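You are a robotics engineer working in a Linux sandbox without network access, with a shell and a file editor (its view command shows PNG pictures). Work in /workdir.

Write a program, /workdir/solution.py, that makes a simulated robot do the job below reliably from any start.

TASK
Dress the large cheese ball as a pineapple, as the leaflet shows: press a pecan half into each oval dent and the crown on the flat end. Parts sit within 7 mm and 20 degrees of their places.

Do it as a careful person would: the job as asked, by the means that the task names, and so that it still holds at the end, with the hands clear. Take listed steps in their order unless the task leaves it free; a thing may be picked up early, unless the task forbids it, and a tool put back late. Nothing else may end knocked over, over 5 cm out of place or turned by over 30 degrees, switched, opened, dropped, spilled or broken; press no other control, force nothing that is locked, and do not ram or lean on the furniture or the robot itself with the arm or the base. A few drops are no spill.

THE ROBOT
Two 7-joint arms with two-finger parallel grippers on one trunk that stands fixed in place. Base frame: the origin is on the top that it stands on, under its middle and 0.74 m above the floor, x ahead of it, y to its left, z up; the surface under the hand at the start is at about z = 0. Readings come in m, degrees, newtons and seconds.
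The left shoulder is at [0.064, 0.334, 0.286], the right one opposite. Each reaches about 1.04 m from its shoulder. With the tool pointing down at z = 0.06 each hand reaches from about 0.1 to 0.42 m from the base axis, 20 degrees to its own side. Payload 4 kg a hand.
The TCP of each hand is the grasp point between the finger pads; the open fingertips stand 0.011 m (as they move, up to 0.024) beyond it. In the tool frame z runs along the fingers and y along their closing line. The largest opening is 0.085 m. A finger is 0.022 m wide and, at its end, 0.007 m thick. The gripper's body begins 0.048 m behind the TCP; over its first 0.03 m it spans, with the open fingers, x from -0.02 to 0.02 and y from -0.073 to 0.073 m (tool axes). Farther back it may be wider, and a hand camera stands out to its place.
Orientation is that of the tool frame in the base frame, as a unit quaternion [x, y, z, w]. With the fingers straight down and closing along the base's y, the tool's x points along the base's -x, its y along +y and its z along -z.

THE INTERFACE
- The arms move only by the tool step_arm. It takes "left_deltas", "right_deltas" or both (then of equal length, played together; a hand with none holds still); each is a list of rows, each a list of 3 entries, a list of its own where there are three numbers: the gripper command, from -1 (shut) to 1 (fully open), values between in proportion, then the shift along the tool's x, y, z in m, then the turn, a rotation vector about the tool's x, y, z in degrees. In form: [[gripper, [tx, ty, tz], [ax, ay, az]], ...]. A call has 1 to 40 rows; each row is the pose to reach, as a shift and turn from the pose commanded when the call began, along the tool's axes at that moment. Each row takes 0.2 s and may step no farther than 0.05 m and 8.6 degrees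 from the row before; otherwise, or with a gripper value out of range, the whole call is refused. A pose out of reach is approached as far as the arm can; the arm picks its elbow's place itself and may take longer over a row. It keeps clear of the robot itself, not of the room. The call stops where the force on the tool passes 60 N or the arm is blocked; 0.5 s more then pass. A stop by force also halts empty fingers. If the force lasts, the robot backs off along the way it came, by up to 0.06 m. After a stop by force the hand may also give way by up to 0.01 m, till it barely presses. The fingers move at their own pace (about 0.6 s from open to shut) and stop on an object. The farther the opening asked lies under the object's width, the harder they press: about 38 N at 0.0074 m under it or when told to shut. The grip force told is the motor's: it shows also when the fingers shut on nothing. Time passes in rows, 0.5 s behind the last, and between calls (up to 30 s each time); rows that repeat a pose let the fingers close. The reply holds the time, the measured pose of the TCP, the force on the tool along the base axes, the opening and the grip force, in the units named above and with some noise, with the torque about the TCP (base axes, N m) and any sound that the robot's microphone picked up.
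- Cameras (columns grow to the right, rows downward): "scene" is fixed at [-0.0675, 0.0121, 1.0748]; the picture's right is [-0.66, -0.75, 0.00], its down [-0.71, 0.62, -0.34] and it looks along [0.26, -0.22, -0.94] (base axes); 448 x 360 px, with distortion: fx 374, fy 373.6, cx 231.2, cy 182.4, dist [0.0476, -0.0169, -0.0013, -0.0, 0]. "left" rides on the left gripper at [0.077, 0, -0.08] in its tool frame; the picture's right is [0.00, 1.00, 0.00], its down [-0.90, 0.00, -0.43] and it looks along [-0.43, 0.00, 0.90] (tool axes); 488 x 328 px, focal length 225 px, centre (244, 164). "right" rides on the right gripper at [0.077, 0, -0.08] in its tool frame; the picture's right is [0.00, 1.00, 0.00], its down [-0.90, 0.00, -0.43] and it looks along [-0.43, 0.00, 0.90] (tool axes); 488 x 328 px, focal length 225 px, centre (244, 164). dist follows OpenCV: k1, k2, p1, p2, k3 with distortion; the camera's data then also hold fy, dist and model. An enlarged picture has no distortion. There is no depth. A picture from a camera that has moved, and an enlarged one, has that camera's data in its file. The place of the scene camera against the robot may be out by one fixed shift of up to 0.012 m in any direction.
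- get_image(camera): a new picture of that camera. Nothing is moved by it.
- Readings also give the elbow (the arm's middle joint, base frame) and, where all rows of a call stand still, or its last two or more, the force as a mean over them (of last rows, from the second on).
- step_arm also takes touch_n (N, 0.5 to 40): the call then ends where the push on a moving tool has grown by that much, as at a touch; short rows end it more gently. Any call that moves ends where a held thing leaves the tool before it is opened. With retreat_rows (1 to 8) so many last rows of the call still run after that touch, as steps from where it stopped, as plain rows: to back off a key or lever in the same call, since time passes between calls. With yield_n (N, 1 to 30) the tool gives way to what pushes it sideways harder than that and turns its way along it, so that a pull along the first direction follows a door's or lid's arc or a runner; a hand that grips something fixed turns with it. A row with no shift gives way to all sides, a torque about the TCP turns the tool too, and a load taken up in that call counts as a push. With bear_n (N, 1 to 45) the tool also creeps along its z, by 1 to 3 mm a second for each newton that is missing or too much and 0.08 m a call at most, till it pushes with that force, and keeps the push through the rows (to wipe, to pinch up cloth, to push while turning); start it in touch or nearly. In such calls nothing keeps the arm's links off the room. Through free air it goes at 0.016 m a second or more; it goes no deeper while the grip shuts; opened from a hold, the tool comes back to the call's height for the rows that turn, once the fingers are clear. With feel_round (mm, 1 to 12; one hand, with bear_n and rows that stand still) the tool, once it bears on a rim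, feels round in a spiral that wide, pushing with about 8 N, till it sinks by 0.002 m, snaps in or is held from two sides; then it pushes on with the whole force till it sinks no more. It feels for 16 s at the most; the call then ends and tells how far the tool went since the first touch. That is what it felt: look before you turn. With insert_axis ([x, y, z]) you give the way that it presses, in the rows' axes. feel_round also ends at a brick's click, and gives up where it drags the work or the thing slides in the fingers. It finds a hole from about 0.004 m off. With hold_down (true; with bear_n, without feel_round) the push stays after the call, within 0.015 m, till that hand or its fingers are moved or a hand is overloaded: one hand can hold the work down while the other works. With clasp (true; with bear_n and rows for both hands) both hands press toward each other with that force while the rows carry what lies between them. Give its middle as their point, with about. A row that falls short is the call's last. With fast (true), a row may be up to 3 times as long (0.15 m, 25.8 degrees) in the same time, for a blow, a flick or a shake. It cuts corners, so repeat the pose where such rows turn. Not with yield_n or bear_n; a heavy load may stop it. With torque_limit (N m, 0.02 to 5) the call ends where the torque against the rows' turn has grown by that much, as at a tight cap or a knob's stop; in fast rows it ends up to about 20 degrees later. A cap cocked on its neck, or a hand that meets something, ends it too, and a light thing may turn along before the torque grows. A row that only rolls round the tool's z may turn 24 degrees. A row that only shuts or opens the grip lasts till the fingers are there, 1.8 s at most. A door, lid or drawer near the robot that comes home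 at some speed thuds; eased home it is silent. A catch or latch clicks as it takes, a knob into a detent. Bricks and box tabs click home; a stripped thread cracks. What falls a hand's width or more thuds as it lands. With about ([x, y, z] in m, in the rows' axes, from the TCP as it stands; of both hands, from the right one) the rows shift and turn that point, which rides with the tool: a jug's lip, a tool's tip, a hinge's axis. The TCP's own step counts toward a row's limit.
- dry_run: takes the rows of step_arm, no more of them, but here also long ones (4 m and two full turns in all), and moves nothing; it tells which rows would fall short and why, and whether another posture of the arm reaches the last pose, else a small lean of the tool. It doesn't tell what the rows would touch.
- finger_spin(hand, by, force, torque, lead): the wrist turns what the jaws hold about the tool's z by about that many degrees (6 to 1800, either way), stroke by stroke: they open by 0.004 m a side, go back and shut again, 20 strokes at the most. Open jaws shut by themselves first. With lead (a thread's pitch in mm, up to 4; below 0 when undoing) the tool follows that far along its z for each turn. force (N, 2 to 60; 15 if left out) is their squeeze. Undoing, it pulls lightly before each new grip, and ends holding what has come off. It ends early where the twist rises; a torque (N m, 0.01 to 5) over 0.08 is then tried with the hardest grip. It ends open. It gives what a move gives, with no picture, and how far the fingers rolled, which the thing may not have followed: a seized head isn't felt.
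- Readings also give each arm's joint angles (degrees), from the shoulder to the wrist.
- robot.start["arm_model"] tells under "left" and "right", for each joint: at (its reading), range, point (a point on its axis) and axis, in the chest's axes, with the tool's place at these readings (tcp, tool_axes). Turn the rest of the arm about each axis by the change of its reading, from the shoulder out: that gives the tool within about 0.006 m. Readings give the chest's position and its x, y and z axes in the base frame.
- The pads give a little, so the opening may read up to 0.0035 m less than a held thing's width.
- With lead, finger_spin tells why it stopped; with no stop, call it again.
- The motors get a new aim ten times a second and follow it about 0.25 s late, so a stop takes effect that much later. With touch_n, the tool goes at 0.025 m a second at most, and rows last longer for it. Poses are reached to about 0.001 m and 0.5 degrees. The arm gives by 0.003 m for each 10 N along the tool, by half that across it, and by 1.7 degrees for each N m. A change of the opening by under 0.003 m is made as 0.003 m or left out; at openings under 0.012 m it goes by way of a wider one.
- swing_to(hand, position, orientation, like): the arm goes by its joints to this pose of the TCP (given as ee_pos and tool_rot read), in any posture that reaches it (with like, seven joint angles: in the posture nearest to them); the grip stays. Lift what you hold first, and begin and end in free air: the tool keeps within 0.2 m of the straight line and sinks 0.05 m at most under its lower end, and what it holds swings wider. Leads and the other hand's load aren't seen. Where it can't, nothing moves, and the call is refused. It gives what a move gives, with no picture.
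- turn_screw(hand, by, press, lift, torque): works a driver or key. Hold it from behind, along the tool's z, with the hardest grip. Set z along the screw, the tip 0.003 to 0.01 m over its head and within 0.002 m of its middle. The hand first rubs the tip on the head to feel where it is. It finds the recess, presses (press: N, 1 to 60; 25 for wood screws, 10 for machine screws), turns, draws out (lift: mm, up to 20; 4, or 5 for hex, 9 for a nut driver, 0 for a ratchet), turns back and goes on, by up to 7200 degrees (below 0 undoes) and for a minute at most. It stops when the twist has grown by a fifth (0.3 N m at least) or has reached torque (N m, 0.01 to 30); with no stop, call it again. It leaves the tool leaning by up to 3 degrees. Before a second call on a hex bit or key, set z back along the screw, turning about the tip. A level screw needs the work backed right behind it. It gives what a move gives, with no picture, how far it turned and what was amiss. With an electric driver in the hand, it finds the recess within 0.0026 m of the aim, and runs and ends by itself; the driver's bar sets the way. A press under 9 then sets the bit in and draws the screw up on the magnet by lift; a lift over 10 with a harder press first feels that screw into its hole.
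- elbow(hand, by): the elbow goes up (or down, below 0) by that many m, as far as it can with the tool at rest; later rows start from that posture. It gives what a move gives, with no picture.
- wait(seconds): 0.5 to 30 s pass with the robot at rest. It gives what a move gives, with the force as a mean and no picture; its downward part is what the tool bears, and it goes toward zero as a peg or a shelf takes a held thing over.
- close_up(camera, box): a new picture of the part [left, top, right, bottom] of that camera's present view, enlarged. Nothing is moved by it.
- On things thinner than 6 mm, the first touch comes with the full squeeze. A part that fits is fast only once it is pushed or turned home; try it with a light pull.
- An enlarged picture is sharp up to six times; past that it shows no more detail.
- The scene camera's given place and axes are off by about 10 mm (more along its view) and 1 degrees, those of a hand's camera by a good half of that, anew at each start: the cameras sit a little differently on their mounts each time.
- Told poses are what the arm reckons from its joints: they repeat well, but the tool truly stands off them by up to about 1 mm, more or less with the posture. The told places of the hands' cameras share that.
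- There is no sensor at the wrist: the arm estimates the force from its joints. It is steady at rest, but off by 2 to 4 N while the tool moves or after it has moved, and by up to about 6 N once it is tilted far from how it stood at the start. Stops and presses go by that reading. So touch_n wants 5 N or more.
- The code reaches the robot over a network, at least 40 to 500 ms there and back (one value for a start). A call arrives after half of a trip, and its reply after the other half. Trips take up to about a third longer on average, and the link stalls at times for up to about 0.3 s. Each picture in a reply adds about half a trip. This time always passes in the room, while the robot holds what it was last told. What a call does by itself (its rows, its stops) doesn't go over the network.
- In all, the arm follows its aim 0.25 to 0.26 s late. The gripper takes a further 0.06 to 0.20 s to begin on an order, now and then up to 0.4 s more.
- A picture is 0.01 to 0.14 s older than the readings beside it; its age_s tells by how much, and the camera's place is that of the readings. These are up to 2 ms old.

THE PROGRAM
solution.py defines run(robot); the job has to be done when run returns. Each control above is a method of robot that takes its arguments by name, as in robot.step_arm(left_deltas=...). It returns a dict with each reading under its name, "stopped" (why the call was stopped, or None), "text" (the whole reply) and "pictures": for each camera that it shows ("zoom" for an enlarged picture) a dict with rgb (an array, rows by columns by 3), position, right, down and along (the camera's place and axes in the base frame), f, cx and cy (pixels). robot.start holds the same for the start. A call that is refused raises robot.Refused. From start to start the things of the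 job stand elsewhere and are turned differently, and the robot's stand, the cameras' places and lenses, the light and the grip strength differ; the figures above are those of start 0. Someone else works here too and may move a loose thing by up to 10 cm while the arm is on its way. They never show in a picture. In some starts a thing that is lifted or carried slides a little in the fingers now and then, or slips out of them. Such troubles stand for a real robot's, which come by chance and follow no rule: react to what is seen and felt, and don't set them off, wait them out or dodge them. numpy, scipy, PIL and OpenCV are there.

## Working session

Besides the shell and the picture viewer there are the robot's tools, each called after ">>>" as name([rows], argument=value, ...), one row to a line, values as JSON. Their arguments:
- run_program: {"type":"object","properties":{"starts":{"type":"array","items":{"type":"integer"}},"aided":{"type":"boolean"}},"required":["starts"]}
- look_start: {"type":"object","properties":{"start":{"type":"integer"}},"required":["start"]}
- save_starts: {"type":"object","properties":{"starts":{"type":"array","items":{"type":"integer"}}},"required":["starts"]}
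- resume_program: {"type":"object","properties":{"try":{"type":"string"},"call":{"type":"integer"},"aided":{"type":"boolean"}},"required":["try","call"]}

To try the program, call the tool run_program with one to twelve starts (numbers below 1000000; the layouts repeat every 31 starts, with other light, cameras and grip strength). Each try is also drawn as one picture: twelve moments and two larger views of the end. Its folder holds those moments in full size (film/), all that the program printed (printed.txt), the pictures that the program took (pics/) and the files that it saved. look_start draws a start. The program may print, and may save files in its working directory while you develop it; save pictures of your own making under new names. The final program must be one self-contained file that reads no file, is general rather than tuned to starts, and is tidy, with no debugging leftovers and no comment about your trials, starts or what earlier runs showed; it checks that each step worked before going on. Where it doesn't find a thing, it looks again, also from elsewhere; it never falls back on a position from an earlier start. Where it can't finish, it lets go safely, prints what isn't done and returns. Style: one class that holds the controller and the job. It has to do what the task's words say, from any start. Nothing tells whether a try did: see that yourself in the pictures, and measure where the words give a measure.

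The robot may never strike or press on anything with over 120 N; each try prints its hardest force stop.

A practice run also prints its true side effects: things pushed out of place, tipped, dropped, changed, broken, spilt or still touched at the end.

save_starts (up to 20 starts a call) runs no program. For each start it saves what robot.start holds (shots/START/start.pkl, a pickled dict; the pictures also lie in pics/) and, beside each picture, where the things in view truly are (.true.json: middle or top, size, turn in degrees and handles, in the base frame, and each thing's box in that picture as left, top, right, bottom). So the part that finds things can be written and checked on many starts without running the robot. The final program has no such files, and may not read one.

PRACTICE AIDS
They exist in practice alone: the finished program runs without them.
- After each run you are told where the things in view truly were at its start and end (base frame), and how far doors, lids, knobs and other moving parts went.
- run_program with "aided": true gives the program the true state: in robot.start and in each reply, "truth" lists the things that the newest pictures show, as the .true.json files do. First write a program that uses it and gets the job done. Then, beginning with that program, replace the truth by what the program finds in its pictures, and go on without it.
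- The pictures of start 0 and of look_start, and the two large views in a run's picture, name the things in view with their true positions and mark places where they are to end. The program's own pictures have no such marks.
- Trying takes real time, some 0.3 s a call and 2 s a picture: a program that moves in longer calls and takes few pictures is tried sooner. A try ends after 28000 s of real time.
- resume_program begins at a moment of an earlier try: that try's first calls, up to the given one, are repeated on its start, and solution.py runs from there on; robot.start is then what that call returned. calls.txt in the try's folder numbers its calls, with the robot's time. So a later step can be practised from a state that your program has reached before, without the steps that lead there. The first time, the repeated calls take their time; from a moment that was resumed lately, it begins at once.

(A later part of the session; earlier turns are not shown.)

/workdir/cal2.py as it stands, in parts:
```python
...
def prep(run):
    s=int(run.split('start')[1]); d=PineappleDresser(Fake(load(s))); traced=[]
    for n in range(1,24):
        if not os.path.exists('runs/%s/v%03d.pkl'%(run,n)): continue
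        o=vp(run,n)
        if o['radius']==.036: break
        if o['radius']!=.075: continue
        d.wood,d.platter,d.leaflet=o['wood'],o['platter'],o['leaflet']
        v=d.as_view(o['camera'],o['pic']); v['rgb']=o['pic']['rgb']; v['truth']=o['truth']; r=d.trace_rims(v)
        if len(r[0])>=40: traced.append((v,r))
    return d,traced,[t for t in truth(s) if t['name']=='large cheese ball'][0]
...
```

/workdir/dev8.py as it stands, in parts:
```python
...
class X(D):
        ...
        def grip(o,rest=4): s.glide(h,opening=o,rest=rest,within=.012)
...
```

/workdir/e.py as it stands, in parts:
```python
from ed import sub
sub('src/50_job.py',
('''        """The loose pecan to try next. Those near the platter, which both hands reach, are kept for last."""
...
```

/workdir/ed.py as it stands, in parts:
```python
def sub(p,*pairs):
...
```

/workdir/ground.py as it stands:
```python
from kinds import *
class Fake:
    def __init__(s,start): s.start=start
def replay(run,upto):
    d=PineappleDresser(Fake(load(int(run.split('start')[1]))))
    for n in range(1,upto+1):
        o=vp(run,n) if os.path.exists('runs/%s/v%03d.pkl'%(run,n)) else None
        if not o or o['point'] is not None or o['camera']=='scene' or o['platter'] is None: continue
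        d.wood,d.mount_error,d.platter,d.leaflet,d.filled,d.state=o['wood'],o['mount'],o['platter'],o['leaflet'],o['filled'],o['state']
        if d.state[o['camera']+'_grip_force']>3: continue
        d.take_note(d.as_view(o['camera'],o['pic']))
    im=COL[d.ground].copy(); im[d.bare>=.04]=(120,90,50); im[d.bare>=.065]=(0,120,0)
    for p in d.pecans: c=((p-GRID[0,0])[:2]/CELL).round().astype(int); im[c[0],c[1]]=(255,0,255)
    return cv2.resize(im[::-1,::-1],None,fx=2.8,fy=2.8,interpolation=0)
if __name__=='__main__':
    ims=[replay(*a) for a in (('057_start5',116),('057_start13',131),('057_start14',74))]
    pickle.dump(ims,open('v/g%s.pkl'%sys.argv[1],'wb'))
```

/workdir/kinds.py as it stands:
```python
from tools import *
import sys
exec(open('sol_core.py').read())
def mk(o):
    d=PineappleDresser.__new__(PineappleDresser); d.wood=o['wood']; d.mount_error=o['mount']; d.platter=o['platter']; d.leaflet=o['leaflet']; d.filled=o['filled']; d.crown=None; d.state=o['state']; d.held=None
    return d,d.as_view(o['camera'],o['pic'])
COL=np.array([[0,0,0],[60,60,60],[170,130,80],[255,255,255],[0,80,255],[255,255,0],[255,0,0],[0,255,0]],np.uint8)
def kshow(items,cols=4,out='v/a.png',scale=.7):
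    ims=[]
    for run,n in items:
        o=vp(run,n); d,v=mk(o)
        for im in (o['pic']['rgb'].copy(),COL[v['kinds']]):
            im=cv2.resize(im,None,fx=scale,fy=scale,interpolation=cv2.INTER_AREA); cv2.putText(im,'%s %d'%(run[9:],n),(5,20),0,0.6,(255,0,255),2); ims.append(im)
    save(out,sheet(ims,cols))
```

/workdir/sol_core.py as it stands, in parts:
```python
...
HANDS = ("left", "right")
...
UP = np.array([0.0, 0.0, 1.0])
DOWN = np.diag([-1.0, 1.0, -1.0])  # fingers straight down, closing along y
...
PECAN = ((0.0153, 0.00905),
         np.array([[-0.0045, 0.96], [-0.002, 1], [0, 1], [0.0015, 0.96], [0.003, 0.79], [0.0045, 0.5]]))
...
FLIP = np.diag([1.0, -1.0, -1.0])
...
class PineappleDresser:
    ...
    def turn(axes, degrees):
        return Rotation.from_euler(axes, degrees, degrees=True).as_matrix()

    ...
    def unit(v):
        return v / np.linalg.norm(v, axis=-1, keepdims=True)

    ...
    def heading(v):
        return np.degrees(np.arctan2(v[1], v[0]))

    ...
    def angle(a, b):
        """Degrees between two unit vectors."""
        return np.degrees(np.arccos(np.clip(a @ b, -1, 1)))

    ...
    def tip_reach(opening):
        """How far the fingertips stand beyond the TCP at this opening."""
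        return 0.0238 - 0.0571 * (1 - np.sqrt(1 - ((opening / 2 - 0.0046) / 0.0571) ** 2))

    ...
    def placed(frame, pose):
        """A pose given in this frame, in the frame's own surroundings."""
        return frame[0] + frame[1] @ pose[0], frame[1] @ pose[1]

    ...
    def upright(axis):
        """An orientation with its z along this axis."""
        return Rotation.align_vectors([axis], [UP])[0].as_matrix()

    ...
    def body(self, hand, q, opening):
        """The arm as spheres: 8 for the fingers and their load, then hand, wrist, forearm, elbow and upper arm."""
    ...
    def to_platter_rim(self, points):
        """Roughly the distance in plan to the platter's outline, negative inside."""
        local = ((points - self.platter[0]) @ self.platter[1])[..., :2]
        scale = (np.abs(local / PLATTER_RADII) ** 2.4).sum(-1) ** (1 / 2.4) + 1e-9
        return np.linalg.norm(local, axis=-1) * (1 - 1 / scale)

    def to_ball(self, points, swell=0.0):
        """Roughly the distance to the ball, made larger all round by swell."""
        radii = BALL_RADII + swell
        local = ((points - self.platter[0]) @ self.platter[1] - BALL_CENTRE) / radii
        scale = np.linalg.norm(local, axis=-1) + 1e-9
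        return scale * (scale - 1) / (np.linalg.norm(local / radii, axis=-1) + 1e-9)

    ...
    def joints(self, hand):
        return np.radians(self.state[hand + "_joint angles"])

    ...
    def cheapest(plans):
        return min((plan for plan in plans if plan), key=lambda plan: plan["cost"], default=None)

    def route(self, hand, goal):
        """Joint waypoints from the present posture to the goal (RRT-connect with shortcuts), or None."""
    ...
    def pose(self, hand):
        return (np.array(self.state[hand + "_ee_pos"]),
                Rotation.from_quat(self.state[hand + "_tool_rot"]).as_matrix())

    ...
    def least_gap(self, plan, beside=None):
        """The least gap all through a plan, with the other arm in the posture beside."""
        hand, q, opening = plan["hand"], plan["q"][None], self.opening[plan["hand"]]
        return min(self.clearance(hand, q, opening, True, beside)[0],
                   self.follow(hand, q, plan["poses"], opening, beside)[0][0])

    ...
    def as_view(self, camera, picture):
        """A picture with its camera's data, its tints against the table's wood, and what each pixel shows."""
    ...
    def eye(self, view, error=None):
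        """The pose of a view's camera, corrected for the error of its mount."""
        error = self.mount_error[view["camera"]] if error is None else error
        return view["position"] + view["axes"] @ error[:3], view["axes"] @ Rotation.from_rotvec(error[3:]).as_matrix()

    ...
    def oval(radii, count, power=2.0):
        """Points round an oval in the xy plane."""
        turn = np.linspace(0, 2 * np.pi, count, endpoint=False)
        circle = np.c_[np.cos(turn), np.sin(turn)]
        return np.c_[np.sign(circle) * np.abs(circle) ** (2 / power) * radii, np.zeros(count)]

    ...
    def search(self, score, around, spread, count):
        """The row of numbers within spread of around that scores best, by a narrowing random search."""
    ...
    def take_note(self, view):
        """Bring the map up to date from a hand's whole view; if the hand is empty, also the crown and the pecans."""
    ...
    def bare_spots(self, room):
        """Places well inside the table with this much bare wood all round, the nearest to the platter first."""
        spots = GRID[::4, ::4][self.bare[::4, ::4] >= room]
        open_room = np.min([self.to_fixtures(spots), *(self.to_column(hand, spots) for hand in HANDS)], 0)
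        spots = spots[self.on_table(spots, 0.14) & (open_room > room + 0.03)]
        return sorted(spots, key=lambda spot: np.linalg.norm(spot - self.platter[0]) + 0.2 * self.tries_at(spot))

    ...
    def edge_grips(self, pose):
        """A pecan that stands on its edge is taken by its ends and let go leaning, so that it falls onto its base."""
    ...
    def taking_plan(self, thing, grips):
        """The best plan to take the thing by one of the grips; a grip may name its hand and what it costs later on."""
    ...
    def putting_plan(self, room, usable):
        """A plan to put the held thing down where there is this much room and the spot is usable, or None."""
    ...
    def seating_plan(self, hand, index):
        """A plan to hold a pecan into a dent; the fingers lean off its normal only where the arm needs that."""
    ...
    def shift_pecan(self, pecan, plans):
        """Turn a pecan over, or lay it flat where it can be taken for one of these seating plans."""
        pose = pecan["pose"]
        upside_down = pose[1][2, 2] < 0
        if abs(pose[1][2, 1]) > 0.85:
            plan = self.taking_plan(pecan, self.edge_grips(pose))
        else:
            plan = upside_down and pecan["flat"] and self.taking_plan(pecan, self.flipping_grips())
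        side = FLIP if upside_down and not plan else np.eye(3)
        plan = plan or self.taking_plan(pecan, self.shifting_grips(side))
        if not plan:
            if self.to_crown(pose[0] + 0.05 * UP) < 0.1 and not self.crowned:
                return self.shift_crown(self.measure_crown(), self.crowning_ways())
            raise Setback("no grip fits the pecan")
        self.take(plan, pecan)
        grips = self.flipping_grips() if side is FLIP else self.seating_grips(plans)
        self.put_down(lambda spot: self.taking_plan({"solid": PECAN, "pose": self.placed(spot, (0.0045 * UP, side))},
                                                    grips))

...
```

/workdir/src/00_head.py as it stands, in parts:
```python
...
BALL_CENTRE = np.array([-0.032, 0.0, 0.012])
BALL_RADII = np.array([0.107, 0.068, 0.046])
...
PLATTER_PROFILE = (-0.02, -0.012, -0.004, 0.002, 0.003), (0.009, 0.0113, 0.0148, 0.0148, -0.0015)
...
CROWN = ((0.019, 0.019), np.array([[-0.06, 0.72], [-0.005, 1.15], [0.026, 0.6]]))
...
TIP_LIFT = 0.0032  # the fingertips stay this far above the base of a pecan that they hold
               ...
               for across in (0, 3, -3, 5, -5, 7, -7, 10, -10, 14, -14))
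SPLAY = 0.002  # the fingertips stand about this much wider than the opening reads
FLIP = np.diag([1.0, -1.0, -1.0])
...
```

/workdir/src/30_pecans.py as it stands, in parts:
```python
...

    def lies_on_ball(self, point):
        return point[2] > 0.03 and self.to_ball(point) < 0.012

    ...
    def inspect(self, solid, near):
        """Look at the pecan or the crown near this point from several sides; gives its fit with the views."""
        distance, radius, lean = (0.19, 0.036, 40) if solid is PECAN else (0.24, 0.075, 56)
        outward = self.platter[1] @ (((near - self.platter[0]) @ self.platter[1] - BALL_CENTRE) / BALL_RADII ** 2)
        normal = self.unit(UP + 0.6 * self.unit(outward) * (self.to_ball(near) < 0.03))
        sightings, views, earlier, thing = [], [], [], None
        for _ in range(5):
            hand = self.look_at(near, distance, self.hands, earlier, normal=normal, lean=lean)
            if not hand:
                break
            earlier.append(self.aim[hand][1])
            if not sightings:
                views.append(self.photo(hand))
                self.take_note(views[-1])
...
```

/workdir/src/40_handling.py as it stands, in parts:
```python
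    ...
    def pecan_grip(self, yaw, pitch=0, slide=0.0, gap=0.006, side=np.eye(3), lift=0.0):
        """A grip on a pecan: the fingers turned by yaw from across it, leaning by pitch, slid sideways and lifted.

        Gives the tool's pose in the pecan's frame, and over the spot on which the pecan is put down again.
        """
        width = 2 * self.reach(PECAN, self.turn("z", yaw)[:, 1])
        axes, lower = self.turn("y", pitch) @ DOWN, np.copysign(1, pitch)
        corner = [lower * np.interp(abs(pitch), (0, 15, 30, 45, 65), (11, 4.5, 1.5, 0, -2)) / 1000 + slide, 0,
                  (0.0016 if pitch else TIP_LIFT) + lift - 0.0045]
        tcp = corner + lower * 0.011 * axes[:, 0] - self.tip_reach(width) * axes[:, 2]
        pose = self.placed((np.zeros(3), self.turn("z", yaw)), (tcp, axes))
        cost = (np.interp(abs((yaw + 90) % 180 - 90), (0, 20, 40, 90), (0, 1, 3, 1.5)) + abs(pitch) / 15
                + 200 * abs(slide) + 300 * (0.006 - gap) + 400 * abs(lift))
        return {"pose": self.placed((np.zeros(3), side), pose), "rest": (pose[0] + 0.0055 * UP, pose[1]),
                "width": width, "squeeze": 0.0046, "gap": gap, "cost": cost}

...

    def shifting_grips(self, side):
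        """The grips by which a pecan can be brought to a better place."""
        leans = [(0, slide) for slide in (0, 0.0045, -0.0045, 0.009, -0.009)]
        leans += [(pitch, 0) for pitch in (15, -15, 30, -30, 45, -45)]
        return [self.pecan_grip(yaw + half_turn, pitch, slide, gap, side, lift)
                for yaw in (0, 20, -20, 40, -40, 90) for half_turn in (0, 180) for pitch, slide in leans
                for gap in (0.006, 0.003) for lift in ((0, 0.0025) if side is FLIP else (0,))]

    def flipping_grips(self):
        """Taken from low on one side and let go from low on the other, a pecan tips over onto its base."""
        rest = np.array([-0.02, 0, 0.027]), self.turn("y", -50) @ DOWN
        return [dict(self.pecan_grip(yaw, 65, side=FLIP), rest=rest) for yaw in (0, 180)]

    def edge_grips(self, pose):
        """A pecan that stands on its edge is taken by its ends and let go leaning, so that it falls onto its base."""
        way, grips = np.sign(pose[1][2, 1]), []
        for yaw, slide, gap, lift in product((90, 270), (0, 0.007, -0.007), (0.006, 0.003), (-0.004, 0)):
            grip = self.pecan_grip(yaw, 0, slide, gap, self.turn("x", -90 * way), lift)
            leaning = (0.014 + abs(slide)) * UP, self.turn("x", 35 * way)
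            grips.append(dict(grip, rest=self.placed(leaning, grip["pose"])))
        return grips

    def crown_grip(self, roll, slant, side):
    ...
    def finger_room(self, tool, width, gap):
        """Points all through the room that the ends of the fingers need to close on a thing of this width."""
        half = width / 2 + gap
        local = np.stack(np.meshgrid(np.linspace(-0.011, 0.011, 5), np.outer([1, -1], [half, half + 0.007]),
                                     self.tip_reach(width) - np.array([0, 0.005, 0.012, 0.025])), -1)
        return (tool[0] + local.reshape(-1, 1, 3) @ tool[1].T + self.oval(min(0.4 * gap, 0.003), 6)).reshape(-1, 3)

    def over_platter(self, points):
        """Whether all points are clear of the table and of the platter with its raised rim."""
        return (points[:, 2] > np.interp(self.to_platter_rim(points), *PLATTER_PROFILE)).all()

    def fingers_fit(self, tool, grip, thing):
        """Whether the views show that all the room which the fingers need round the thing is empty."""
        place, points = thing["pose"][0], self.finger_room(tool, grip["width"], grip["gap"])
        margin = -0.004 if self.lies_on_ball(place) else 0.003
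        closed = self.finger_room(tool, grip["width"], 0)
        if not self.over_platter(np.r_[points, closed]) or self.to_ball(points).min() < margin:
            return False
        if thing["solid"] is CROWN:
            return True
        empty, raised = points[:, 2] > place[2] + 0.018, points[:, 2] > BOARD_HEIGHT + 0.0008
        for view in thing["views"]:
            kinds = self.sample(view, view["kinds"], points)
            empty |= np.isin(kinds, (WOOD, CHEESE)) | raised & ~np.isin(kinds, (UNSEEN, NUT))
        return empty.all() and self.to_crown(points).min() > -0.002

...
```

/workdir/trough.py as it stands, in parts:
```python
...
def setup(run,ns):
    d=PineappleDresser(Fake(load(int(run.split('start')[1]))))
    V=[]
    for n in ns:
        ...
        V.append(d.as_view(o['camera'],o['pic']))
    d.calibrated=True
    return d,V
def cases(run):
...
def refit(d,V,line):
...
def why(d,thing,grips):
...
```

```bash
cd /workdir; for s in 23 24 29 20; do echo "### $s"; awk '/=== crown/{f=1} /=== (firm|dent|look)/{f=0} f' runs/060_start$s/log.txt | grep -E -- "->|take|press|Setback|put_down| at " | head -32 | cut -c1-175; done
```

```text
### 23
[1865 c1072 p247]    -> [ 0.4588 -0.5263  0.0592] yaw -4 tilt 0 flat True mis 1.77 [1, 1] true ([0.46, -0.526, 0.05], 87.0, 0)
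[1865 c1072 p247] take right cost 0.0 gap 0.0120 w 0.0540 tilt 0 clear 0.020 0
[1917 c1099 p249]    press right True lean 0 F0 -0.0 1.4:-0.3 0.3:-0.4 -0.3:-0.1 -0.3:-0.3 -1.3:0.8 -1.3:0.8 -1.7:5.0
[1935 c1109 p253]    -> [ 0.3186 -0.295   0.033 ] yaw -88 tilt 79 flat False mis 1.50 [1, 1, 0] true ([0.319, -0.285, 0.032], 124.0, 78)
[1935 c1109 p253] take right cost 1.0 gap 0.0120 w 0.0540 tilt 34 clear 0.020 45
Setback: the right hand did not arrive: stopped in row 4 (right hand): the held thing left the tool; the commanded pose is now the measured one.
Setback: it is not where it was seen.
Setback: it is not where it was seen.
Setback: the crown is not seen.
[2328 c1303 p331]    -> [ 0.0745 -0.0436  0.0278] yaw -96 tilt 78 flat False mis 1.73 [1, 0, 1] true ([0.075, -0.033, 0.024], -29.0, 78)
Setback: no grip fits the crown.
[2343 c1310 p335]    -> [ 0.0745 -0.0445  0.0282] yaw -98 tilt 80 flat False mis 2.09 [1, 1, 0] true ([0.075, -0.033, 0.024], -29.0, 78)
Setback: no grip fits the crown.
[2369 c1321 p339]    -> [ 0.074  -0.0444  0.0284] yaw -95 tilt 76 flat False mis 1.66 [0, 1, 1] true ([0.075, -0.033, 0.024], -29.0, 78)
Setback: no grip fits the crown.
[2387 c1330 p343]    -> [ 0.0741 -0.0442  0.0273] yaw -95 tilt 75 flat False mis 1.84 [1, 1, 0] true ([0.075, -0.033, 0.024], -29.0, 78)
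Setback: no grip fits the crown.
[2417 c1342 p347]    -> [ 0.0728 -0.0431  0.0258] yaw -97 tilt 77 flat False mis 2.35 [0, 1, 1] true ([0.075, -0.033, 0.024], -29.0, 78)
Setback: no grip fits the crown.
[2431 c1350 p351]    -> [ 0.073  -0.043   0.0264] yaw -97 tilt 80 flat False mis 2.58 [1, 1, 1] true ([0.075, -0.033, 0.024], -29.0, 78)
Setback: no grip fits the crown.
[2456 c1361 p355]    -> [ 0.0746 -0.043   0.0296] yaw -96 tilt 74 flat False mis 2.38 [1, 1, 0] true ([0.075, -0.033, 0.024], -29.0, 78)
Setback: no grip fits the crown.
[2778 c1554 p397]    -> [ 0.0736 -0.0441  0.0286] yaw -97 tilt 80 flat False mis 2.02 [1, 1, 0] true ([0.075, -0.033, 0.024], -29.0, 78)
Setback: no grip fits the crown.
[2804 c1564 p401]    -> [ 0.0736 -0.043   0.0282] yaw -96 tilt 76 flat False mis 3.56 [1, 1, 1] true ([0.075, -0.033, 0.024], -29.0, 78)
Setback: no grip fits the crown.
[2819 c1572 p405]    -> [ 0.0736 -0.0431  0.0276] yaw -97 tilt 77 flat False mis 3.06 [1, 1, 1] true ([0.075, -0.033, 0.024], -29.0, 78)
Setback: no grip fits the crown.
[2832 c1579 p409]    -> [ 0.0734 -0.0433  0.0266] yaw -97 tilt 78 flat False mis 2.61 [1, 1, 1] true ([0.075, -0.033, 0.024], -29.0, 78)
Setback: no grip fits the crown.
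[2842 c1586 p413]    -> [ 0.073  -0.0431  0.0261] yaw -97 tilt 80 flat False mis 2.38 [1, 1, 1] true ([0.075, -0.033, 0.024], -29.0, 78)
### 24
[2069 c1129 p258]    -> [ 0.4972 -0.5454  0.0605] yaw 69 tilt 1 flat True mis 1.89 [1, 1] true ([0.498, -0.545, 0.05], -2.0, 0)
[2069 c1129 p258] take right cost 0.0 gap 0.0120 w 0.0540 tilt 1 clear 0.020 0
[2123 c1158 p260]    press right True lean 0 F0 0.6 1.2:0.1 0.6:-0.2 0.6:-0.2 -0.6:0.7 -0.7:2.4 -0.7:2.3 -0.9:3.2
[2144 c1168 p264]    -> [ 0.3499 -0.3493  0.0359] yaw -92 tilt 94 flat False mis 2.00 [1, 0, 0] true ([0.349, -0.338, 0.036], -2.0, 96)
[2144 c1168 p264] take right cost 1.2 gap 0.0120 w 0.0540 tilt 34 clear 0.020 60
[2215 c1204 p266]    press right False lean 60 F0 7.8 -2.6:-0.4 -3.0:-0.4 -3.8:-0.3 -4.8:-0.8 -4.9:-0.8 -5.5:-0.6 -6.0:-0.9
[2234 c1214 p270]    -> [ 0.3698 -0.3448  0.0338] yaw -92 tilt 91 flat False mis 3.20 [1, 1, 1] true ([0.368, -0.336, 0.035], -2.0, 90)
[2234 c1214 p270] take right cost 1.0 gap 0.0120 w 0.0540 tilt 46 clear 0.020 45
[2295 c1248 p278]    press right True lean 45 F0 1.6 5.0:2.7 4.8:5.0 4.3:5.5 4.3:5.4 4.1:7.5 4.0:6.7 3.6:8.4
[2313 c1258 p282]    -> [ 0.369  -0.346   0.0327] yaw -95 tilt 94 flat False mis 1.97 [1, 1, 1] true ([0.369, -0.336, 0.035], -6.0, 92)
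[2313 c1258 p282] take right cost 1.2 gap 0.0120 w 0.0540 tilt 34 clear 0.020 60
[2351 c1276 p284]    press right True lean 60 F0 2.2 8.9:0.0 6.6:-0.4 6.1:5.9 5.6:8.9
[2368 c1286 p288]    -> [ 0.3684 -0.3462  0.0328] yaw -94 tilt 94 flat False mis 1.98 [0, 1, 1] true ([0.368, -0.336, 0.036], -5.0, 93)
[2368 c1286 p288] take right cost 1.2 gap 0.0120 w 0.0540 tilt 34 clear 0.020 60
[2416 c1310 p290]    press right True lean 60 F0 5.9 5.7:3.0 5.6:5.2 5.6:6.5 3.9:4.3 3.9:4.3 3.8:6.3 3.5:7.6
[2433 c1320 p294]    -> [ 0.3702 -0.325   0.0555] yaw -93 tilt 54 flat False mis 1.90 [1, 1, 1] true ([0.37, -0.316, 0.051], -14.0, 53)
[2792 c1522 p384]    -> [ 0.3711 -0.321   0.0574] yaw -92 tilt 48 flat False mis 2.03 [0, 1, 1] true ([0.37, -0.316, 0.051], -14.0, 53)
[2792 c1522 p384] take right cost 0.0 gap 0.0120 w 0.0540 tilt 48 clear 0.020 0
Setback: the fingers closed on nothing.
[2863 c1558 p395]    -> [ 0.3694 -0.3431  0.0341] yaw -93 tilt 94 flat False mis 1.92 [0, 0, 0] true ([0.369, -0.333, 0.035], -3.0, 92)
[2863 c1558 p395] take right cost 1.0 gap 0.0120 w 0.0540 tilt 49 clear 0.020 45
[2927 c1593 p397]    press right False lean 45 F0 1.6 -1.6:7.2 -1.9:7.2 -2.5:7.4 -2.6:7.3 -3.7:7.5 -4.1:7.5 -4.9:7.3
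[2949 c1604 p401]    -> [ 0.3708 -0.3414  0.0333] yaw -92 tilt 93 flat False mis 1.89 [0, 1, 1] true ([0.37, -0.332, 0.035], -2.0, 92)
[2949 c1604 p401] take right cost 1.2 gap 0.0120 w 0.0540 tilt 33 clear 0.020 60
[3019 c1641 p403]    press right False lean 60 F0 4.0 -0.9:6.7 -0.9:6.5 -2.6:6.8 -2.8:6.7 -2.8:6.6 -4.2:7.0 -4.4:6.9
[3037 c1651 p407]    -> [ 0.3698 -0.3214  0.0551] yaw -96 tilt 54 flat False mis 1.86 [1, 1, 1] true ([0.37, -0.313, 0.051], -15.0, 52)
[3055 c1661 p413] take right cost 0.0 gap 0.0120 w 0.0540 tilt 54 clear 0.020 0
[3107 c1685 p415]    press right True lean 0 F0 -0.5 2.4:0.7 1.9:0.6 0.9:0.6 1.0:0.6 0.1:0.2 -0.0:2.0 -0.1:3.9
[3136 c1698 p419]    -> [ 0.3723 -0.3152  0.055 ] yaw -93 tilt 53 flat False mis 2.41 [1, 0, 1] true ([0.373, -0.31, 0.051], -174.0, 60)
[3488 c1909 p504]    -> [ 0.3723 -0.3164  0.0524] yaw -94 tilt 59 flat False mis 1.71 [1, 1, 1] true ([0.373, -0.31, 0.051], -174.0, 60)
[3841 c2105 p576]    -> [ 0.3733 -0.3178  0.0547] yaw -92 tilt 60 flat False mis 1.59 [1, 0, 1] true ([0.373, -0.31, 0.051], -174.0, 60)
[4169 c2263 p638] put_down
### 29
[1703 c1075 p246]    -> [ 0.3998 -0.4881  0.0604] yaw 44 tilt 0 flat True mis 1.83 [1, 1] true ([0.398, -0.488, 0.05], -146.0, 0)
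[1703 c1075 p246] take right cost 0.0 gap 0.0120 w 0.0540 tilt 0 clear 0.020 0
[1742 c1100 p248]    press right True lean 0 F0 -1.6 0.7:-0.2 0.1:-0.3 0.2:-0.3 -0.9:-0.5 -0.9:0.8 -1.0:0.8 -1.1:3.3
[1758 c1110 p252]    -> [ 0.2668 -0.3312  0.0547] yaw -89 tilt 55 flat False mis 1.94 [1, 1, 1] true ([0.266, -0.324, 0.051], 165.0, 60)
[1767 c1119 p258] take right cost 0.0 gap 0.0120 w 0.0540 tilt 55 clear 0.020 0
Setback: the right hand did not arrive: stopped in row 4 (right hand): the held thing left the tool; the commanded pose is now the measured one.
[1801 c1142 p267]    -> [ 0.2673 -0.3318  0.0532] yaw -89 tilt 56 flat False mis 1.93 [1, 1, 1] true ([0.267, -0.325, 0.051], 165.0, 60)
[1810 c1151 p273] take right cost 0.0 gap 0.0120 w 0.0540 tilt 56 clear 0.020 0
Setback: the fingers closed on nothing.
[1856 c1181 p282]    -> [ 0.2682 -0.3519  0.0342] yaw -89 tilt 94 flat False mis 3.25 [1, 1, 1] true ([0.267, -0.343, 0.036], -179.0, 96)
[1856 c1181 p282] take right cost 1.0 gap 0.0120 w 0.0540 tilt 49 clear 0.014 45
[1910 c1216 p284]    press right False lean 45 F0 1.1 -3.4:1.9 -4.0:0.2 -4.2:1.4 -5.5:0.4 -5.5:0.3 -7.0:1.4 -7.0:1.3
[1925 c1226 p288]    -> [ 0.2579 -0.3561  0.03  ] yaw -84 tilt 104 flat False mis 2.17 [1, 1, 1] true ([0.257, -0.348, 0.036], -173.0, 98)
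[1925 c1226 p288] take right cost 1.2 gap 0.0120 w 0.0540 tilt 44 clear 0.020 60
[1956 c1245 p290]    press right True lean 60 F0 0.5 9.1:-0.2 5.9:0.0 4.0:0.7 2.8:0.2 2.8:0.2 2.3:3.1 2.3:3.3
[1974 c1256 p294]    -> [ 0.2715 -0.3339  0.0593] yaw -85 tilt 49 flat False mis 1.70 [1, 1, 1] true ([0.271, -0.325, 0.053], 153.0, 50)
[1974 c1256 p294] take right cost 0.0 gap 0.0120 w 0.0540 tilt 49 clear 0.020 0
Setback: the right hand did not arrive: stopped in row 4 (right hand): the held thing left the tool; the commanded pose is now the measured one.
[2007 c1279 p303]    -> [ 0.2698 -0.3326  0.0558] yaw -86 tilt 50 flat False mis 1.74 [1, 1, 1] true ([0.27, -0.325, 0.053], 153.0, 50)
[2007 c1279 p303] take right cost 0.0 gap 0.0120 w 0.0540 tilt 50 clear 0.020 0
Setback: the fingers closed on nothing.
[2054 c1310 p312]    -> [ 0.2767 -0.3548  0.0351] yaw -87 tilt 93 flat False mis 1.92 [0, 1, 1] true ([0.276, -0.346, 0.036], -168.0, 96)
[2054 c1310 p312] take right cost 1.0 gap 0.0120 w 0.0540 tilt 48 clear 0.016 45
[2097 c1337 p314]    press right True lean 45 F0 -1.1 -0.6:0.9 -0.6:1.0 -1.0:4.1 -1.0:4.2 -1.0:4.3 -1.2:5.0 -2.0:6.6
[2115 c1348 p318]    -> [ 0.2457 -0.3553  0.0359] yaw -87 tilt 97 flat False mis 2.00 [1, 1, 0] true ([0.245, -0.343, 0.036], -176.0, 97)
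[2115 c1348 p318] take right cost 1.0 gap 0.0120 w 0.0540 tilt 52 clear 0.020 45
Setback: the right hand did not arrive: stopped in row 4 (right hand): the held thing left the tool; the commanded pose is now the measured one.
[2164 c1380 p331]    -> [ 0.2462 -0.3504  0.0365] yaw -85 tilt 93 flat False mis 1.78 [1, 1, 0] true ([0.245, -0.341, 0.036], -177.0, 93)
[2164 c1380 p331] take right cost 0.6 gap 0.0120 w 0.0540 tilt 63 clear 0.020 30
[2222 c1418 p333]    press right False lean 30 F0 2.7 -2.0:3.9 -2.7:2.2 -2.7:2.1 -3.9:4.1 -3.9:4.1 -5.3:3.7 -5.3:3.6
[2238 c1428 p337]    -> [ 0.2575 -0.3469  0.0329] yaw -92 tilt 83 flat False mis 1.98 [1, 0, 0] true ([0.259, -0.336, 0.032], 175.0, 79)
[2238 c1428 p337] take right cost 0.6 gap 0.0120 w 0.0540 tilt 53 clear 0.020 30
### 20
[2192 c1298 p319]    -> [ 0.4224 -0.4041  0.0595] yaw -21 tilt 0 flat True mis 1.78 [1, 1] true ([0.422, -0.402, 0.05], 76.0, 0)
[2192 c1298 p319] take right cost 0.0 gap 0.0120 w 0.0540 tilt 0 clear 0.020 0
[2244 c1325 p321]    press right True lean 0 F0 -1.4 0.7:0.0 0.0:0.0 -0.0:0.0 -1.0:2.2 -1.0:2.3 -1.0:2.3 -1.7:4.3
[2269 c1336 p325]    -> [ 0.3328 -0.2825  0.0357] yaw -89 tilt 77 flat False mis 1.89 [1, 1, 0] true ([0.333, -0.273, 0.032], 4.0, 78)
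[2269 c1336 p325] take right cost 0.6 gap 0.0120 w 0.0540 tilt 47 clear 0.019 30
[2353 c1376 p333]    press right True lean 30 F0 2.6 1.7:-0.7 1.7:-0.7 0.5:-0.2 0.5:-0.2 -0.2:1.8 -0.2:1.9 -0.3:3.2
[2367 c1386 p337]    -> [ 0.3446 -0.2682  0.0561] yaw -85 tilt 56 flat False mis 2.33 [1, 1, 1] true ([0.344, -0.26, 0.05], 5.0, 60)
[2762 c1617 p403]    -> [ 0.3439 -0.2691  0.0528] yaw -88 tilt 61 flat False mis 1.21 [1, 1, 1] true ([0.344, -0.26, 0.05], 5.0, 60)
```

```bash
cd /workdir; cat > t.py <<'E'
from trough import *
d,V=setup('060_start29',[89,95]); d.active='left'
for h in HANDS: d.aim[h]=d.pose(h); print(h,np.degrees(d.joints(h)).round(),d.pose(h)[0])
d.opening['left']=.0135
for i in (7,11):
  for h in HANDS:
    p=d.seating_plan(h,i); print(i,h,p and (np.degrees(p['q']).round(),round(p['gap'],3),round(p['awkward'],2),round(p['cost'],2)))
w=d.seating_plan('left',7); hand='right'
print('now',d.least_gap(w,d.joints('right')),d.least_gap(w))
side, shoulder = -1, d.chain[hand]["point"][1]
for bearing in (75,105,45,135,10,-25,165):
    outward = d.turn("z", side * bearing); position = shoulder + outward @ [0.28, 0, 0.07]
    plan = d.cheapest(d.plan(hand, [(position, outward @ d.turn("z", roll) @ DOWN)]) for roll in (0, 90, -90, 180))
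    print(bearing,plan and (round(plan['gap'],3),round(d.least_gap(w,plan['q']),3),np.degrees(plan['q']).round(),bool(d.route(hand,plan['q']))))
c,r=d.body('left',w['q'],.0135); print(c[0].round(3)[8:22], shoulder)
E
python3 t.py
```

```text
left [ 33.  36. -58. 111.  73.  40. 107.] [ 0.258  -0.167   0.1772]
right [-34.  -6.  37. 102.   4.  83. -94.] [ 0.1343 -0.6054  0.3559]
7 left (array([ 60.,  59., -53.,  67.,  59.,  86., 158.]), np.float64(0.019), 0.0, np.float64(2.31))
7 right None
11 left (array([ 71.,  52., -43.,  93.,  74.,  77., 128.]), np.float64(0.042), 0.6, np.float64(2.97))
11 right None
now -0.0008602374849392413 0.01880561157862412
75 (np.float64(0.157), np.float64(-0.001), array([-35.,  -6.,  37., 102.,   3.,  83., -94.]), True)
105 (np.float64(0.156), np.float64(-0.002), array([-45.,  -9.,  52., 102.,   7.,  83., -99.]), True)
45 (np.float64(0.157), np.float64(0.0), array([-21.,  -5.,  23., 102.,   2.,  83., -92.]), True)
135 (np.float64(0.06), np.float64(-0.002), array([ -49.,  -19.,   64.,  103.,   17.,   86., -114.]), True)
10 (np.float64(0.157), np.float64(0.001), array([ -7.,  -4.,   4., 101.,   0.,  83., -89.]), True)
-25 (np.float64(0.157), np.float64(0.002), array([  0.,  -4., -21., 101.,  -2.,  83., -86.]), True)
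165 None
[[ 0.203 -0.233  0.203]
 [ 0.244 -0.235  0.226]
 [ 0.156 -0.233  0.199]
 [ 0.188 -0.239  0.251]
 [ 0.177 -0.243  0.286]
 [ 0.165 -0.248  0.324]
 [ 0.152 -0.253  0.366]
 [ 0.194 -0.157  0.238]
 [ 0.193 -0.278  0.232]
 [ 0.199 -0.189  0.299]
 [ 0.154 -0.188  0.284]
 [ 0.151 -0.268  0.427]
 [ 0.119 -0.253  0.419]
 [ 0.153 -0.213  0.437]] [ 0.0614 -0.3351  0.2859]
```

```bash
cd /workdir; cat > t.py <<'E'
from trough import *
run='060_start24'
d,V=setup(run,[630]); 
for n in range(500,640):
    if not os.path.exists('runs/%s/v%03d.pkl'%(run,n)): continue
    o=vp(run,n)
    if o['point'] is not None or o['camera']=='scene': continue
    d.state=o['state']; d.held=n>633; d.take_note(d.as_view(o['camera'],o['pic']))
print(len(d.bare_spots(.065)),len(d.bare_spots(.03)))
pose=(np.array([.3215,-.0938,.017]),d.turn('z',59)@d.turn('x',82))
for g in d.edge_grips(pose):
    if abs(g['cost']-2.4)<.01:
        d.held=dict(hand='left',grip=g,solid=PECAN); print(g['rest'][0].round(4),d.angle(-g['rest'][1][:,2],UP),bool(d.putting_plan(.065,lambda s:True)))
print(d.tried, d.crown)
E
python3 t.py; grep -n "c2236\|c2243" -A1 runs/060_start24/log.txt | head; sed -n 795,812p runs/060_start24/log.txt | cut -c1-150
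```

```text
756:[4088 c2236 p633]    -> [ 0.3215 -0.0938  0.017 ] yaw 59 tilt 82 flat False mis 0.63 [1, 1, 0] true ([0.322, -0.094, 0.017], 58.0, 90)
757:[4088 c2236 p633] take left cost 2.4 gap 0.0030 w 0.0306 tilt 9 clear 0.031 
758-    lifted dev [ 0.3 -0.1  0.7] F [ 1.9 -0.4  2.6] w 0.0284 gf 10.0 
759:[4103 c2243 p634] put_down
760-[4117 c2247 p635] look_further True 7
[4213 c2274 p641] === crown 3
[4213 c2274 p641] put_down
[4223 c2276 p642] look_further True 7
Setback: there is no bare spot within reach.
recover dev [-0.4  0.1  0.5] F [-0.8 -1.1  3.9] w 0.0284 gf 10.3 
[4223 c2276 p642] === crown 4
[4223 c2276 p642] put_down
   SOUND ['heard: thud']
  SWING DEVIATES call 2280 left from [ 63.8  26.1 -10.   84.8  -4.5  77.6  -5.2] like [ 84.1  29.3 -20.1  80.8  -2.8  83.5  46.2] got [ 68.8  26.9 -12
it slipped out of the fingers
[4247 c2282 p643] look_further True 7
Setback: there is no bare spot within reach.
recover dev [-0.1 -0.  -0.5] F [-1.5 -2.8  3.1] w 0.0244 gf 0.1 
[4247 c2282 p643] === crown 5
[4247 c2282 p643] inspect crown [ 0.373 -0.318  0.055] hints 7
[4261 c2290 p647]    -> [ 0.3723 -0.3175  0.0557] yaw -93 tilt 60 flat False mis 1.62 [1, 0, 0] true ([0.373, -0.31, 0.051], -174.0, 60)
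[4261 c2290 p647]    crown error 0.9 TRUE (array([-0., -1., 49.]), 60)
[4261 c2290 p647] locate_platterTraceback (most recent call last):
  File "/workdir/t.py", line 8, in <module>
    d.state=o['state']; d.held=n>633; d.take_note(d.as_view(o['camera'],o['pic']))
                                      ~~~~~~~~~~~^^^^^^^^^^^^^^^^^^^^^^^^^^^^^^^^^
  File "<string>", line 1007, in take_note
  File "<string>", line 713, in in_sight
  File "<string>", line 288, in body
TypeError: 'bool' object is not subscriptable
```

```bash
cd /workdir; sed -n 148,170p src/10_motion.py; sed -i "s/d.held=n>633;/d.held=dict(hand='left',solid=PECAN) if n>633 else None;/" t.py; python3 t.py
```

```text
        return np.minimum(np.degrees(np.minimum(q - limits[:, 0], limits[:, 1] - q)).min(-1), 400 * (weakest - 0.035))

    # ------------------------------------------------------------------ clearance

    def body(self, hand, q, opening):
        """The arm as spheres: 8 for the fingers and their load, then hand, wrist, forearm, elbow and upper arm."""
        tcp, tool, points, axes = self.forward(hand, q)
        half, tip = opening / 2, self.tip_reach(opening)
        fingers = [[0, s * y, z, r] for y, z, r in ((half + 0.002, tip - 0.011, 0.012),
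                                                    (half + 0.008, tip - 0.036, 0.015),
                                                    (half + 0.018, tip - 0.062, 0.022)) for s in (1, -1)]
        load = [[0, 0, tip - 0.005, 0.005]] * 2
        if self.held and self.held["hand"] == hand and self.held["solid"] is CROWN:
            load = [[0, 0, 0, 0.035], [*(-0.045 * self.held["grip"]["pose"][1][2]), 0.02]]
        local = np.r_[fingers, load, HAND_SPHERES]
        centres = [tcp[:, None] + local[:, :3] @ tool.transpose(0, 2, 1)]
        radii = list(local[:, 3])
        for joint, inner, width, count, radius in ((5, 3, 0.018, 5, 0.044), (3, 1, 0.030, 7, 0.050)):
            centres.append(points[:, joint, None] + np.array([[width], [-width]]) * axes[:, joint, None])
            share = np.arange(1, count + 1)[:, None] / (count + 1)
            centres.append(points[:, joint, None] + share * (points[:, inner] - points[:, joint])[:, None])
            radii += [radius] * (count + 2)
        return np.concatenate(centres, 1), np.array(radii)
47 137
[0.     0.0176 0.0263] 54.999999999999986 True
[0.     0.0176 0.0263] 54.999999999999986 False
[] (array([ 0.37388585, -0.30283367,  0.06      ]), array([[1., 0., 0.],
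       [0., 1., 0.],
       [0., 0., 1.]]))
```

```bash
cd /workdir; cp -r src src_064; cat ed.py; python3 - <<'E'
from ed import sub
sub('src/40_handling.py',
(('    def shifting_grips(self, side):','    def flipping_grips(self):'),
'''    def shifting_grips(self, pose):
        """Grips on a pecan that lies anyhow, with the fingertips as low as its surroundings allow."""
        place, turned = pose
        level = self.upright(self.outward(place) if self.lies_on_ball(place) else UP)
        level = level @ self.turn("z", self.heading(turned[:, 0] @ level))
        skin = np.concatenate([self.oval(np.multiply(PECAN[0], share), 48) + z * UP for z, share in PECAN[1]])
        skin, up, grips = skin @ turned.T, level[:, 2], []
        bottom = (skin @ up).min()
        for yaw, pitch, gap in product(range(0, 180, 10), PITCHES, (0.006, 0.003)):
            bearing = level @ self.turn("z", yaw)
            axes = bearing @ self.turn("y", pitch) @ DOWN
            across = skin @ axes[:, 1]
            flanks = skin[across > across.max() - 0.0007], skin[across < across.min() + 0.0007]
            skew = self.angle(self.unit(flanks[0].mean(0) - flanks[1].mean(0)), axes[:, 1])
            width, reach = np.ptp(across), self.tip_reach(np.ptp(across))
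            middle = (across.max() - width / 2) * axes[:, 1] - reach * axes[:, 2]
            closed, opened = (self.finger_room((middle, axes), width, room) for room in (0, gap))
            least = bottom + np.interp(abs(pitch), (0, 12), (TIP_LIFT, 0.0016)) - (closed @ up).min()
            for slide in np.arange(-6, 7)[:, None] * 0.0015 * bearing[:, 0]:
                points = place + slide + np.r_[closed, opened]
                tcp = middle + slide + max(least, (self.lowest(points) - points[:, 2]).max() + 1e-5) * up
                on_pads = [(flank - tcp) @ axes for flank in flanks]
                hold = min(np.minimum(0.011 - np.abs(p[:, 0]), 2 * (reach - p[:, 2])).max() for p in on_pads)
                cost = (50 * (width - 0.018) + skew / 10 + abs(pitch) / 20 + 300 * (0.006 - gap)
                        + 500 * max(0, 0.006 - hold) + 50 * np.linalg.norm(slide))
                for tool in (axes, axes @ self.turn("z", 180)) if hold > 0.002 else ():
                    grips.append({"pose": (tcp @ turned, turned.T @ tool), "width": width, "squeeze": FIRM,
                                  "rest": (tcp @ level + (0.001 - bottom) * UP, level.T @ tool), "gap": gap,
                                  "cost": cost})
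        return grips

'''),
('"width": width, "squeeze": 0.0046, "gap": gap, "cost": cost}','"width": width, "squeeze": FIRM, "gap": gap, "cost": cost}'),
('''            grips.append(dict(grip, rest=self.placed(leaning, grip["pose"])))
        return grips
''','''            grips.append(dict(grip, rest=self.placed(leaning, grip["pose"])))
        return [grip for grip in grips if grip["rest"][1][2, 0] > 0]  # with the camera on the upper side
'''),
(('    def over_platter(self, points):','    def fingers_fit('),
'''    def lowest(self, points):
        """How low the fingers may go at these points, over the table or the platter with its raised rim."""
        return np.interp(self.to_platter_rim(points), *PLATTER_PROFILE)

    def over_platter(self, points):
        return (points[:, 2] > self.lowest(points)).all()

'''),
('''        if thing["solid"] is CROWN:
            return True
''','''        if thing["solid"] is CROWN:
            return True
        knuckles = tool[0] + (self.oval((0.028, grip["width"] / 2 + 0.015), 8, 6) - 0.023 * UP) @ tool[1].T
        if self.to_ball(knuckles, 0.007).min() < -0.004:
            return False
'''),
)
sub('src/00_head.py',
('SPLAY = 0.002','PITCHES = (0, 6, -6, 12, -12, 18, -18, 30, -30, 45, -45)  # by which they may lean to shift a pecan\nFIRM, LIGHT = 0.0046, 0.0028  # how far under a thing\'s width the fingers are told to close\nSPLAY = 0.002'))
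sub('src/30_pecans.py',
('''    def lies_on_ball(self, point):''','''    def outward(self, point):
        """The way straight out of the ball at this point."""
        origin, axes = self.platter
        return self.unit(axes @ (((point - origin) @ axes - BALL_CENTRE) / BALL_RADII ** 2))

    def lies_on_ball(self, point):'''),
('''        outward = self.platter[1] @ (((near - self.platter[0]) @ self.platter[1] - BALL_CENTRE) / BALL_RADII ** 2)
        normal = self.unit(UP + 0.6 * self.unit(outward) * (self.to_ball(near) < 0.03))
''','''        normal = self.unit(UP + 0.6 * self.outward(near) * (self.to_ball(near) < 0.03))
'''))
E
sed -n 1,25p ed.py >/dev/null; grep -n "knuckles" -B3 -A3 src/40_handling.py
```

```text
def sub(p,*pairs):
    s=open(p).read()
    for a,b in pairs:
        if isinstance(a,tuple):
            i=s.index(a[0]); j=s.index(a[1],i); s=s[:i]+b+s[j:]
        else:
            assert s.count(a)==1,(p,a,s.count(a)); s=s.replace(a,b)
    open(p,'w').write(s)
116-            return False
117-        if thing["solid"] is CROWN:
118-            return True
119:        knuckles = tool[0] + (self.oval((0.028, grip["width"] / 2 + 0.015), 8, 6) - 0.023 * UP) @ tool[1].T
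120:        if self.to_ball(knuckles, 0.007).min() < -0.004:
121-            return False
122-        empty, raised = points[:, 2] > place[2] + 0.018, points[:, 2] > BOARD_HEIGHT + 0.0008
123-        for view in thing["views"]:
```

```bash
cd /workdir; python3 - <<'E'
from ed import sub
sub('src/40_handling.py',
(('        knuckles = tool[0]','        empty, raised'),
'''        knuckles = np.array(list(product((-0.02, 0.02), np.linspace(-1, 1, 5) * (grip["width"] / 2 + 0.015), [-0.02])))
        if self.to_ball(tool[0] + knuckles @ tool[1].T, 0.007).min() < 0.003:  # they would brush the seated pecans
            return False
'''))
sub('src/50_job.py',
('''        side = FLIP if upside_down and not plan else np.eye(3)
        plan = plan or self.taking_plan(pecan, self.shifting_grips(side))
''','''        side = FLIP if upside_down and not plan else np.eye(3)
        plan = plan or self.taking_plan(pecan, self.shifting_grips(pose))
'''))
E
cat src/[0-8]*.py > sol_core.py; cat > t.py <<'E'
from trough import *
import time
for run in sorted(os.path.basename(x) for x in glob.glob('runs/060_*')+glob.glob('runs/059_*')):
    seen=[]
    for a,b,line in cases(run):
        near=np.array([float(x) for x in re.search(r'-> \[(.*?)\]',line)[1].split()])
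        if any(np.linalg.norm(near-s)<.004 for s in seen): continue
        seen.append(near)
        d,V=setup(run,range(a,b+1)); t=refit(d,V,line); p,R=t['pose']; loc=(p-d.platter[0])@d.platter[1]
        t0=time.time(); G=d.shifting_grips(t['pose']); t1=time.time()
        plan=d.taking_plan(t,G); t2=time.time()
        print(run,a,b,(loc*1e3).round(1),'yaw %.0f tilt %.0f'%(d.heading(d.platter[1].T@R[:,0]),d.angle(R[:,2],UP)),line.split('true')[1],len(G),'%.1f %.1fs'%(t1-t0,t2-t1))
        if plan:
            g=plan['grip']; T=plan['poses'][-1]; tip=T[0]+d.tip_reach(g['width'])*T[1][:,2]
            print('      ',plan['hand'],'cost %.1f w %.1f gap %.0f'%(g['cost'],1e3*g['width'],1e3*g['gap']),'tip',((tip-d.platter[0])@d.platter[1]*1e3).round(1),'tilt %.0f'%d.angle(-T[1][:,2],UP))
        else: print('      NONE',why(d,t,G))
E
python3 t.py
```

```text
059_start3 46 49 [-251.9 -111.3    9.5] yaw 90 tilt 46  ([0.161, 0.043, 0.009], 0.0, 39) 6288 0.7 1.2s
       left cost 1.6 w 30.6 gap 6 tip [-244.4 -111.3    3.6] tilt 6
060_start10 121 124 [  3.1 -77.   12.7] yaw -153 tilt 0  ([0.306, -0.139, 0.013], -22.0, 0) 402 0.6 0.4s
       right cost 3.7 w 30.3 gap 6 tip [  4.8 -82.7  13.7] tilt 12
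060_start15 429 431 [-97.8  63.1  12.5] yaw -132 tilt 180  ([0.375, -0.071, 0.017], -45.0, 90) 3414 0.7 0.8s
       left cost 4.2 w 29.4 gap 6 tip [-101.3   69.7   14.1] tilt 6
060_start15 455 458 [-97.8  64.5  16.8] yaw -133 tilt 90  ([0.375, -0.071, 0.017], -45.0, 90) 3170 0.7 1.1s
       left cost 3.0 w 29.7 gap 6 tip [-100.9   69.6   14.8] tilt 0
060_start19 435 437 [-66.2  76.6  12.6] yaw 18 tilt 180  ([0.446, -0.142, 0.014], 106.0, 164) 2500 0.7 0.5s
       left cost 2.5 w 30.6 gap 6 tip [-68.4  83.8  14.7] tilt 12
060_start20 167 170 [-147.7    1.4   20.8] yaw -3 tilt 63  ([0.33, -0.009, 0.022], -89.0, 56) 6512 0.8 0.8s
       left cost 2.5 w 17.6 gap 6 tip [-153.7    0.9   13.4] tilt 6
060_start24 458 461 [-108.9  -64.    17. ] yaw 151 tilt 82  ([0.322, -0.095, 0.017], 58.0, 90) 2990 0.8 1.1s
       left cost 1.3 w 30.6 gap 6 tip [-110.3  -66.6   13.7] tilt 6
060_start24 468 471 [-24.1 -87.7  14.1] yaw 177 tilt 153  ([0.293, -0.177, 0.015], 83.0, 150) 1762 0.7 0.7s
      NONE {'ball': 1194, 'view': 532, 'viewplan': 36}
060_start24 483 485 [-61.9 -77.2  12.4] yaw 169 tilt 180  ([0.305, -0.14, 0.013], -105.0, 173) 2300 0.7 0.6s
      NONE {'ball': 2192, 'view': 106, 'viewplan': 2}
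060_start24 532 534 [-21.7  80.5  12.7] yaw -176 tilt 180  ([0.461, -0.191, 0.013], -91.0, 175) 2492 0.7 0.7s
      NONE {'ball': 2372, 'view': 117, 'viewplan': 3}
060_start24 592 594 [-61.6  76.4  12.6] yaw -167 tilt 180  ([0.46, -0.151, 0.013], 98.0, 173) 2558 0.7 0.7s
      NONE {'ball': 2484, 'view': 74}
060_start30 130 132 [46.7 72.  12.5] yaw 149 tilt 0  ([0.462, -0.253, 0.013], 62.0, 0) 768 0.7 2.8s
       right cost 2.8 w 30.3 gap 3 tip [45.1 67.8 11.4] tilt 0
```

```bash
cd /workdir; python3 -c "
from kinds import *
kshow([('060_start24',n) for n in (469,470,484,485,533,534,593,594)],4,scale=.9)"
```

```text
(no output)
```

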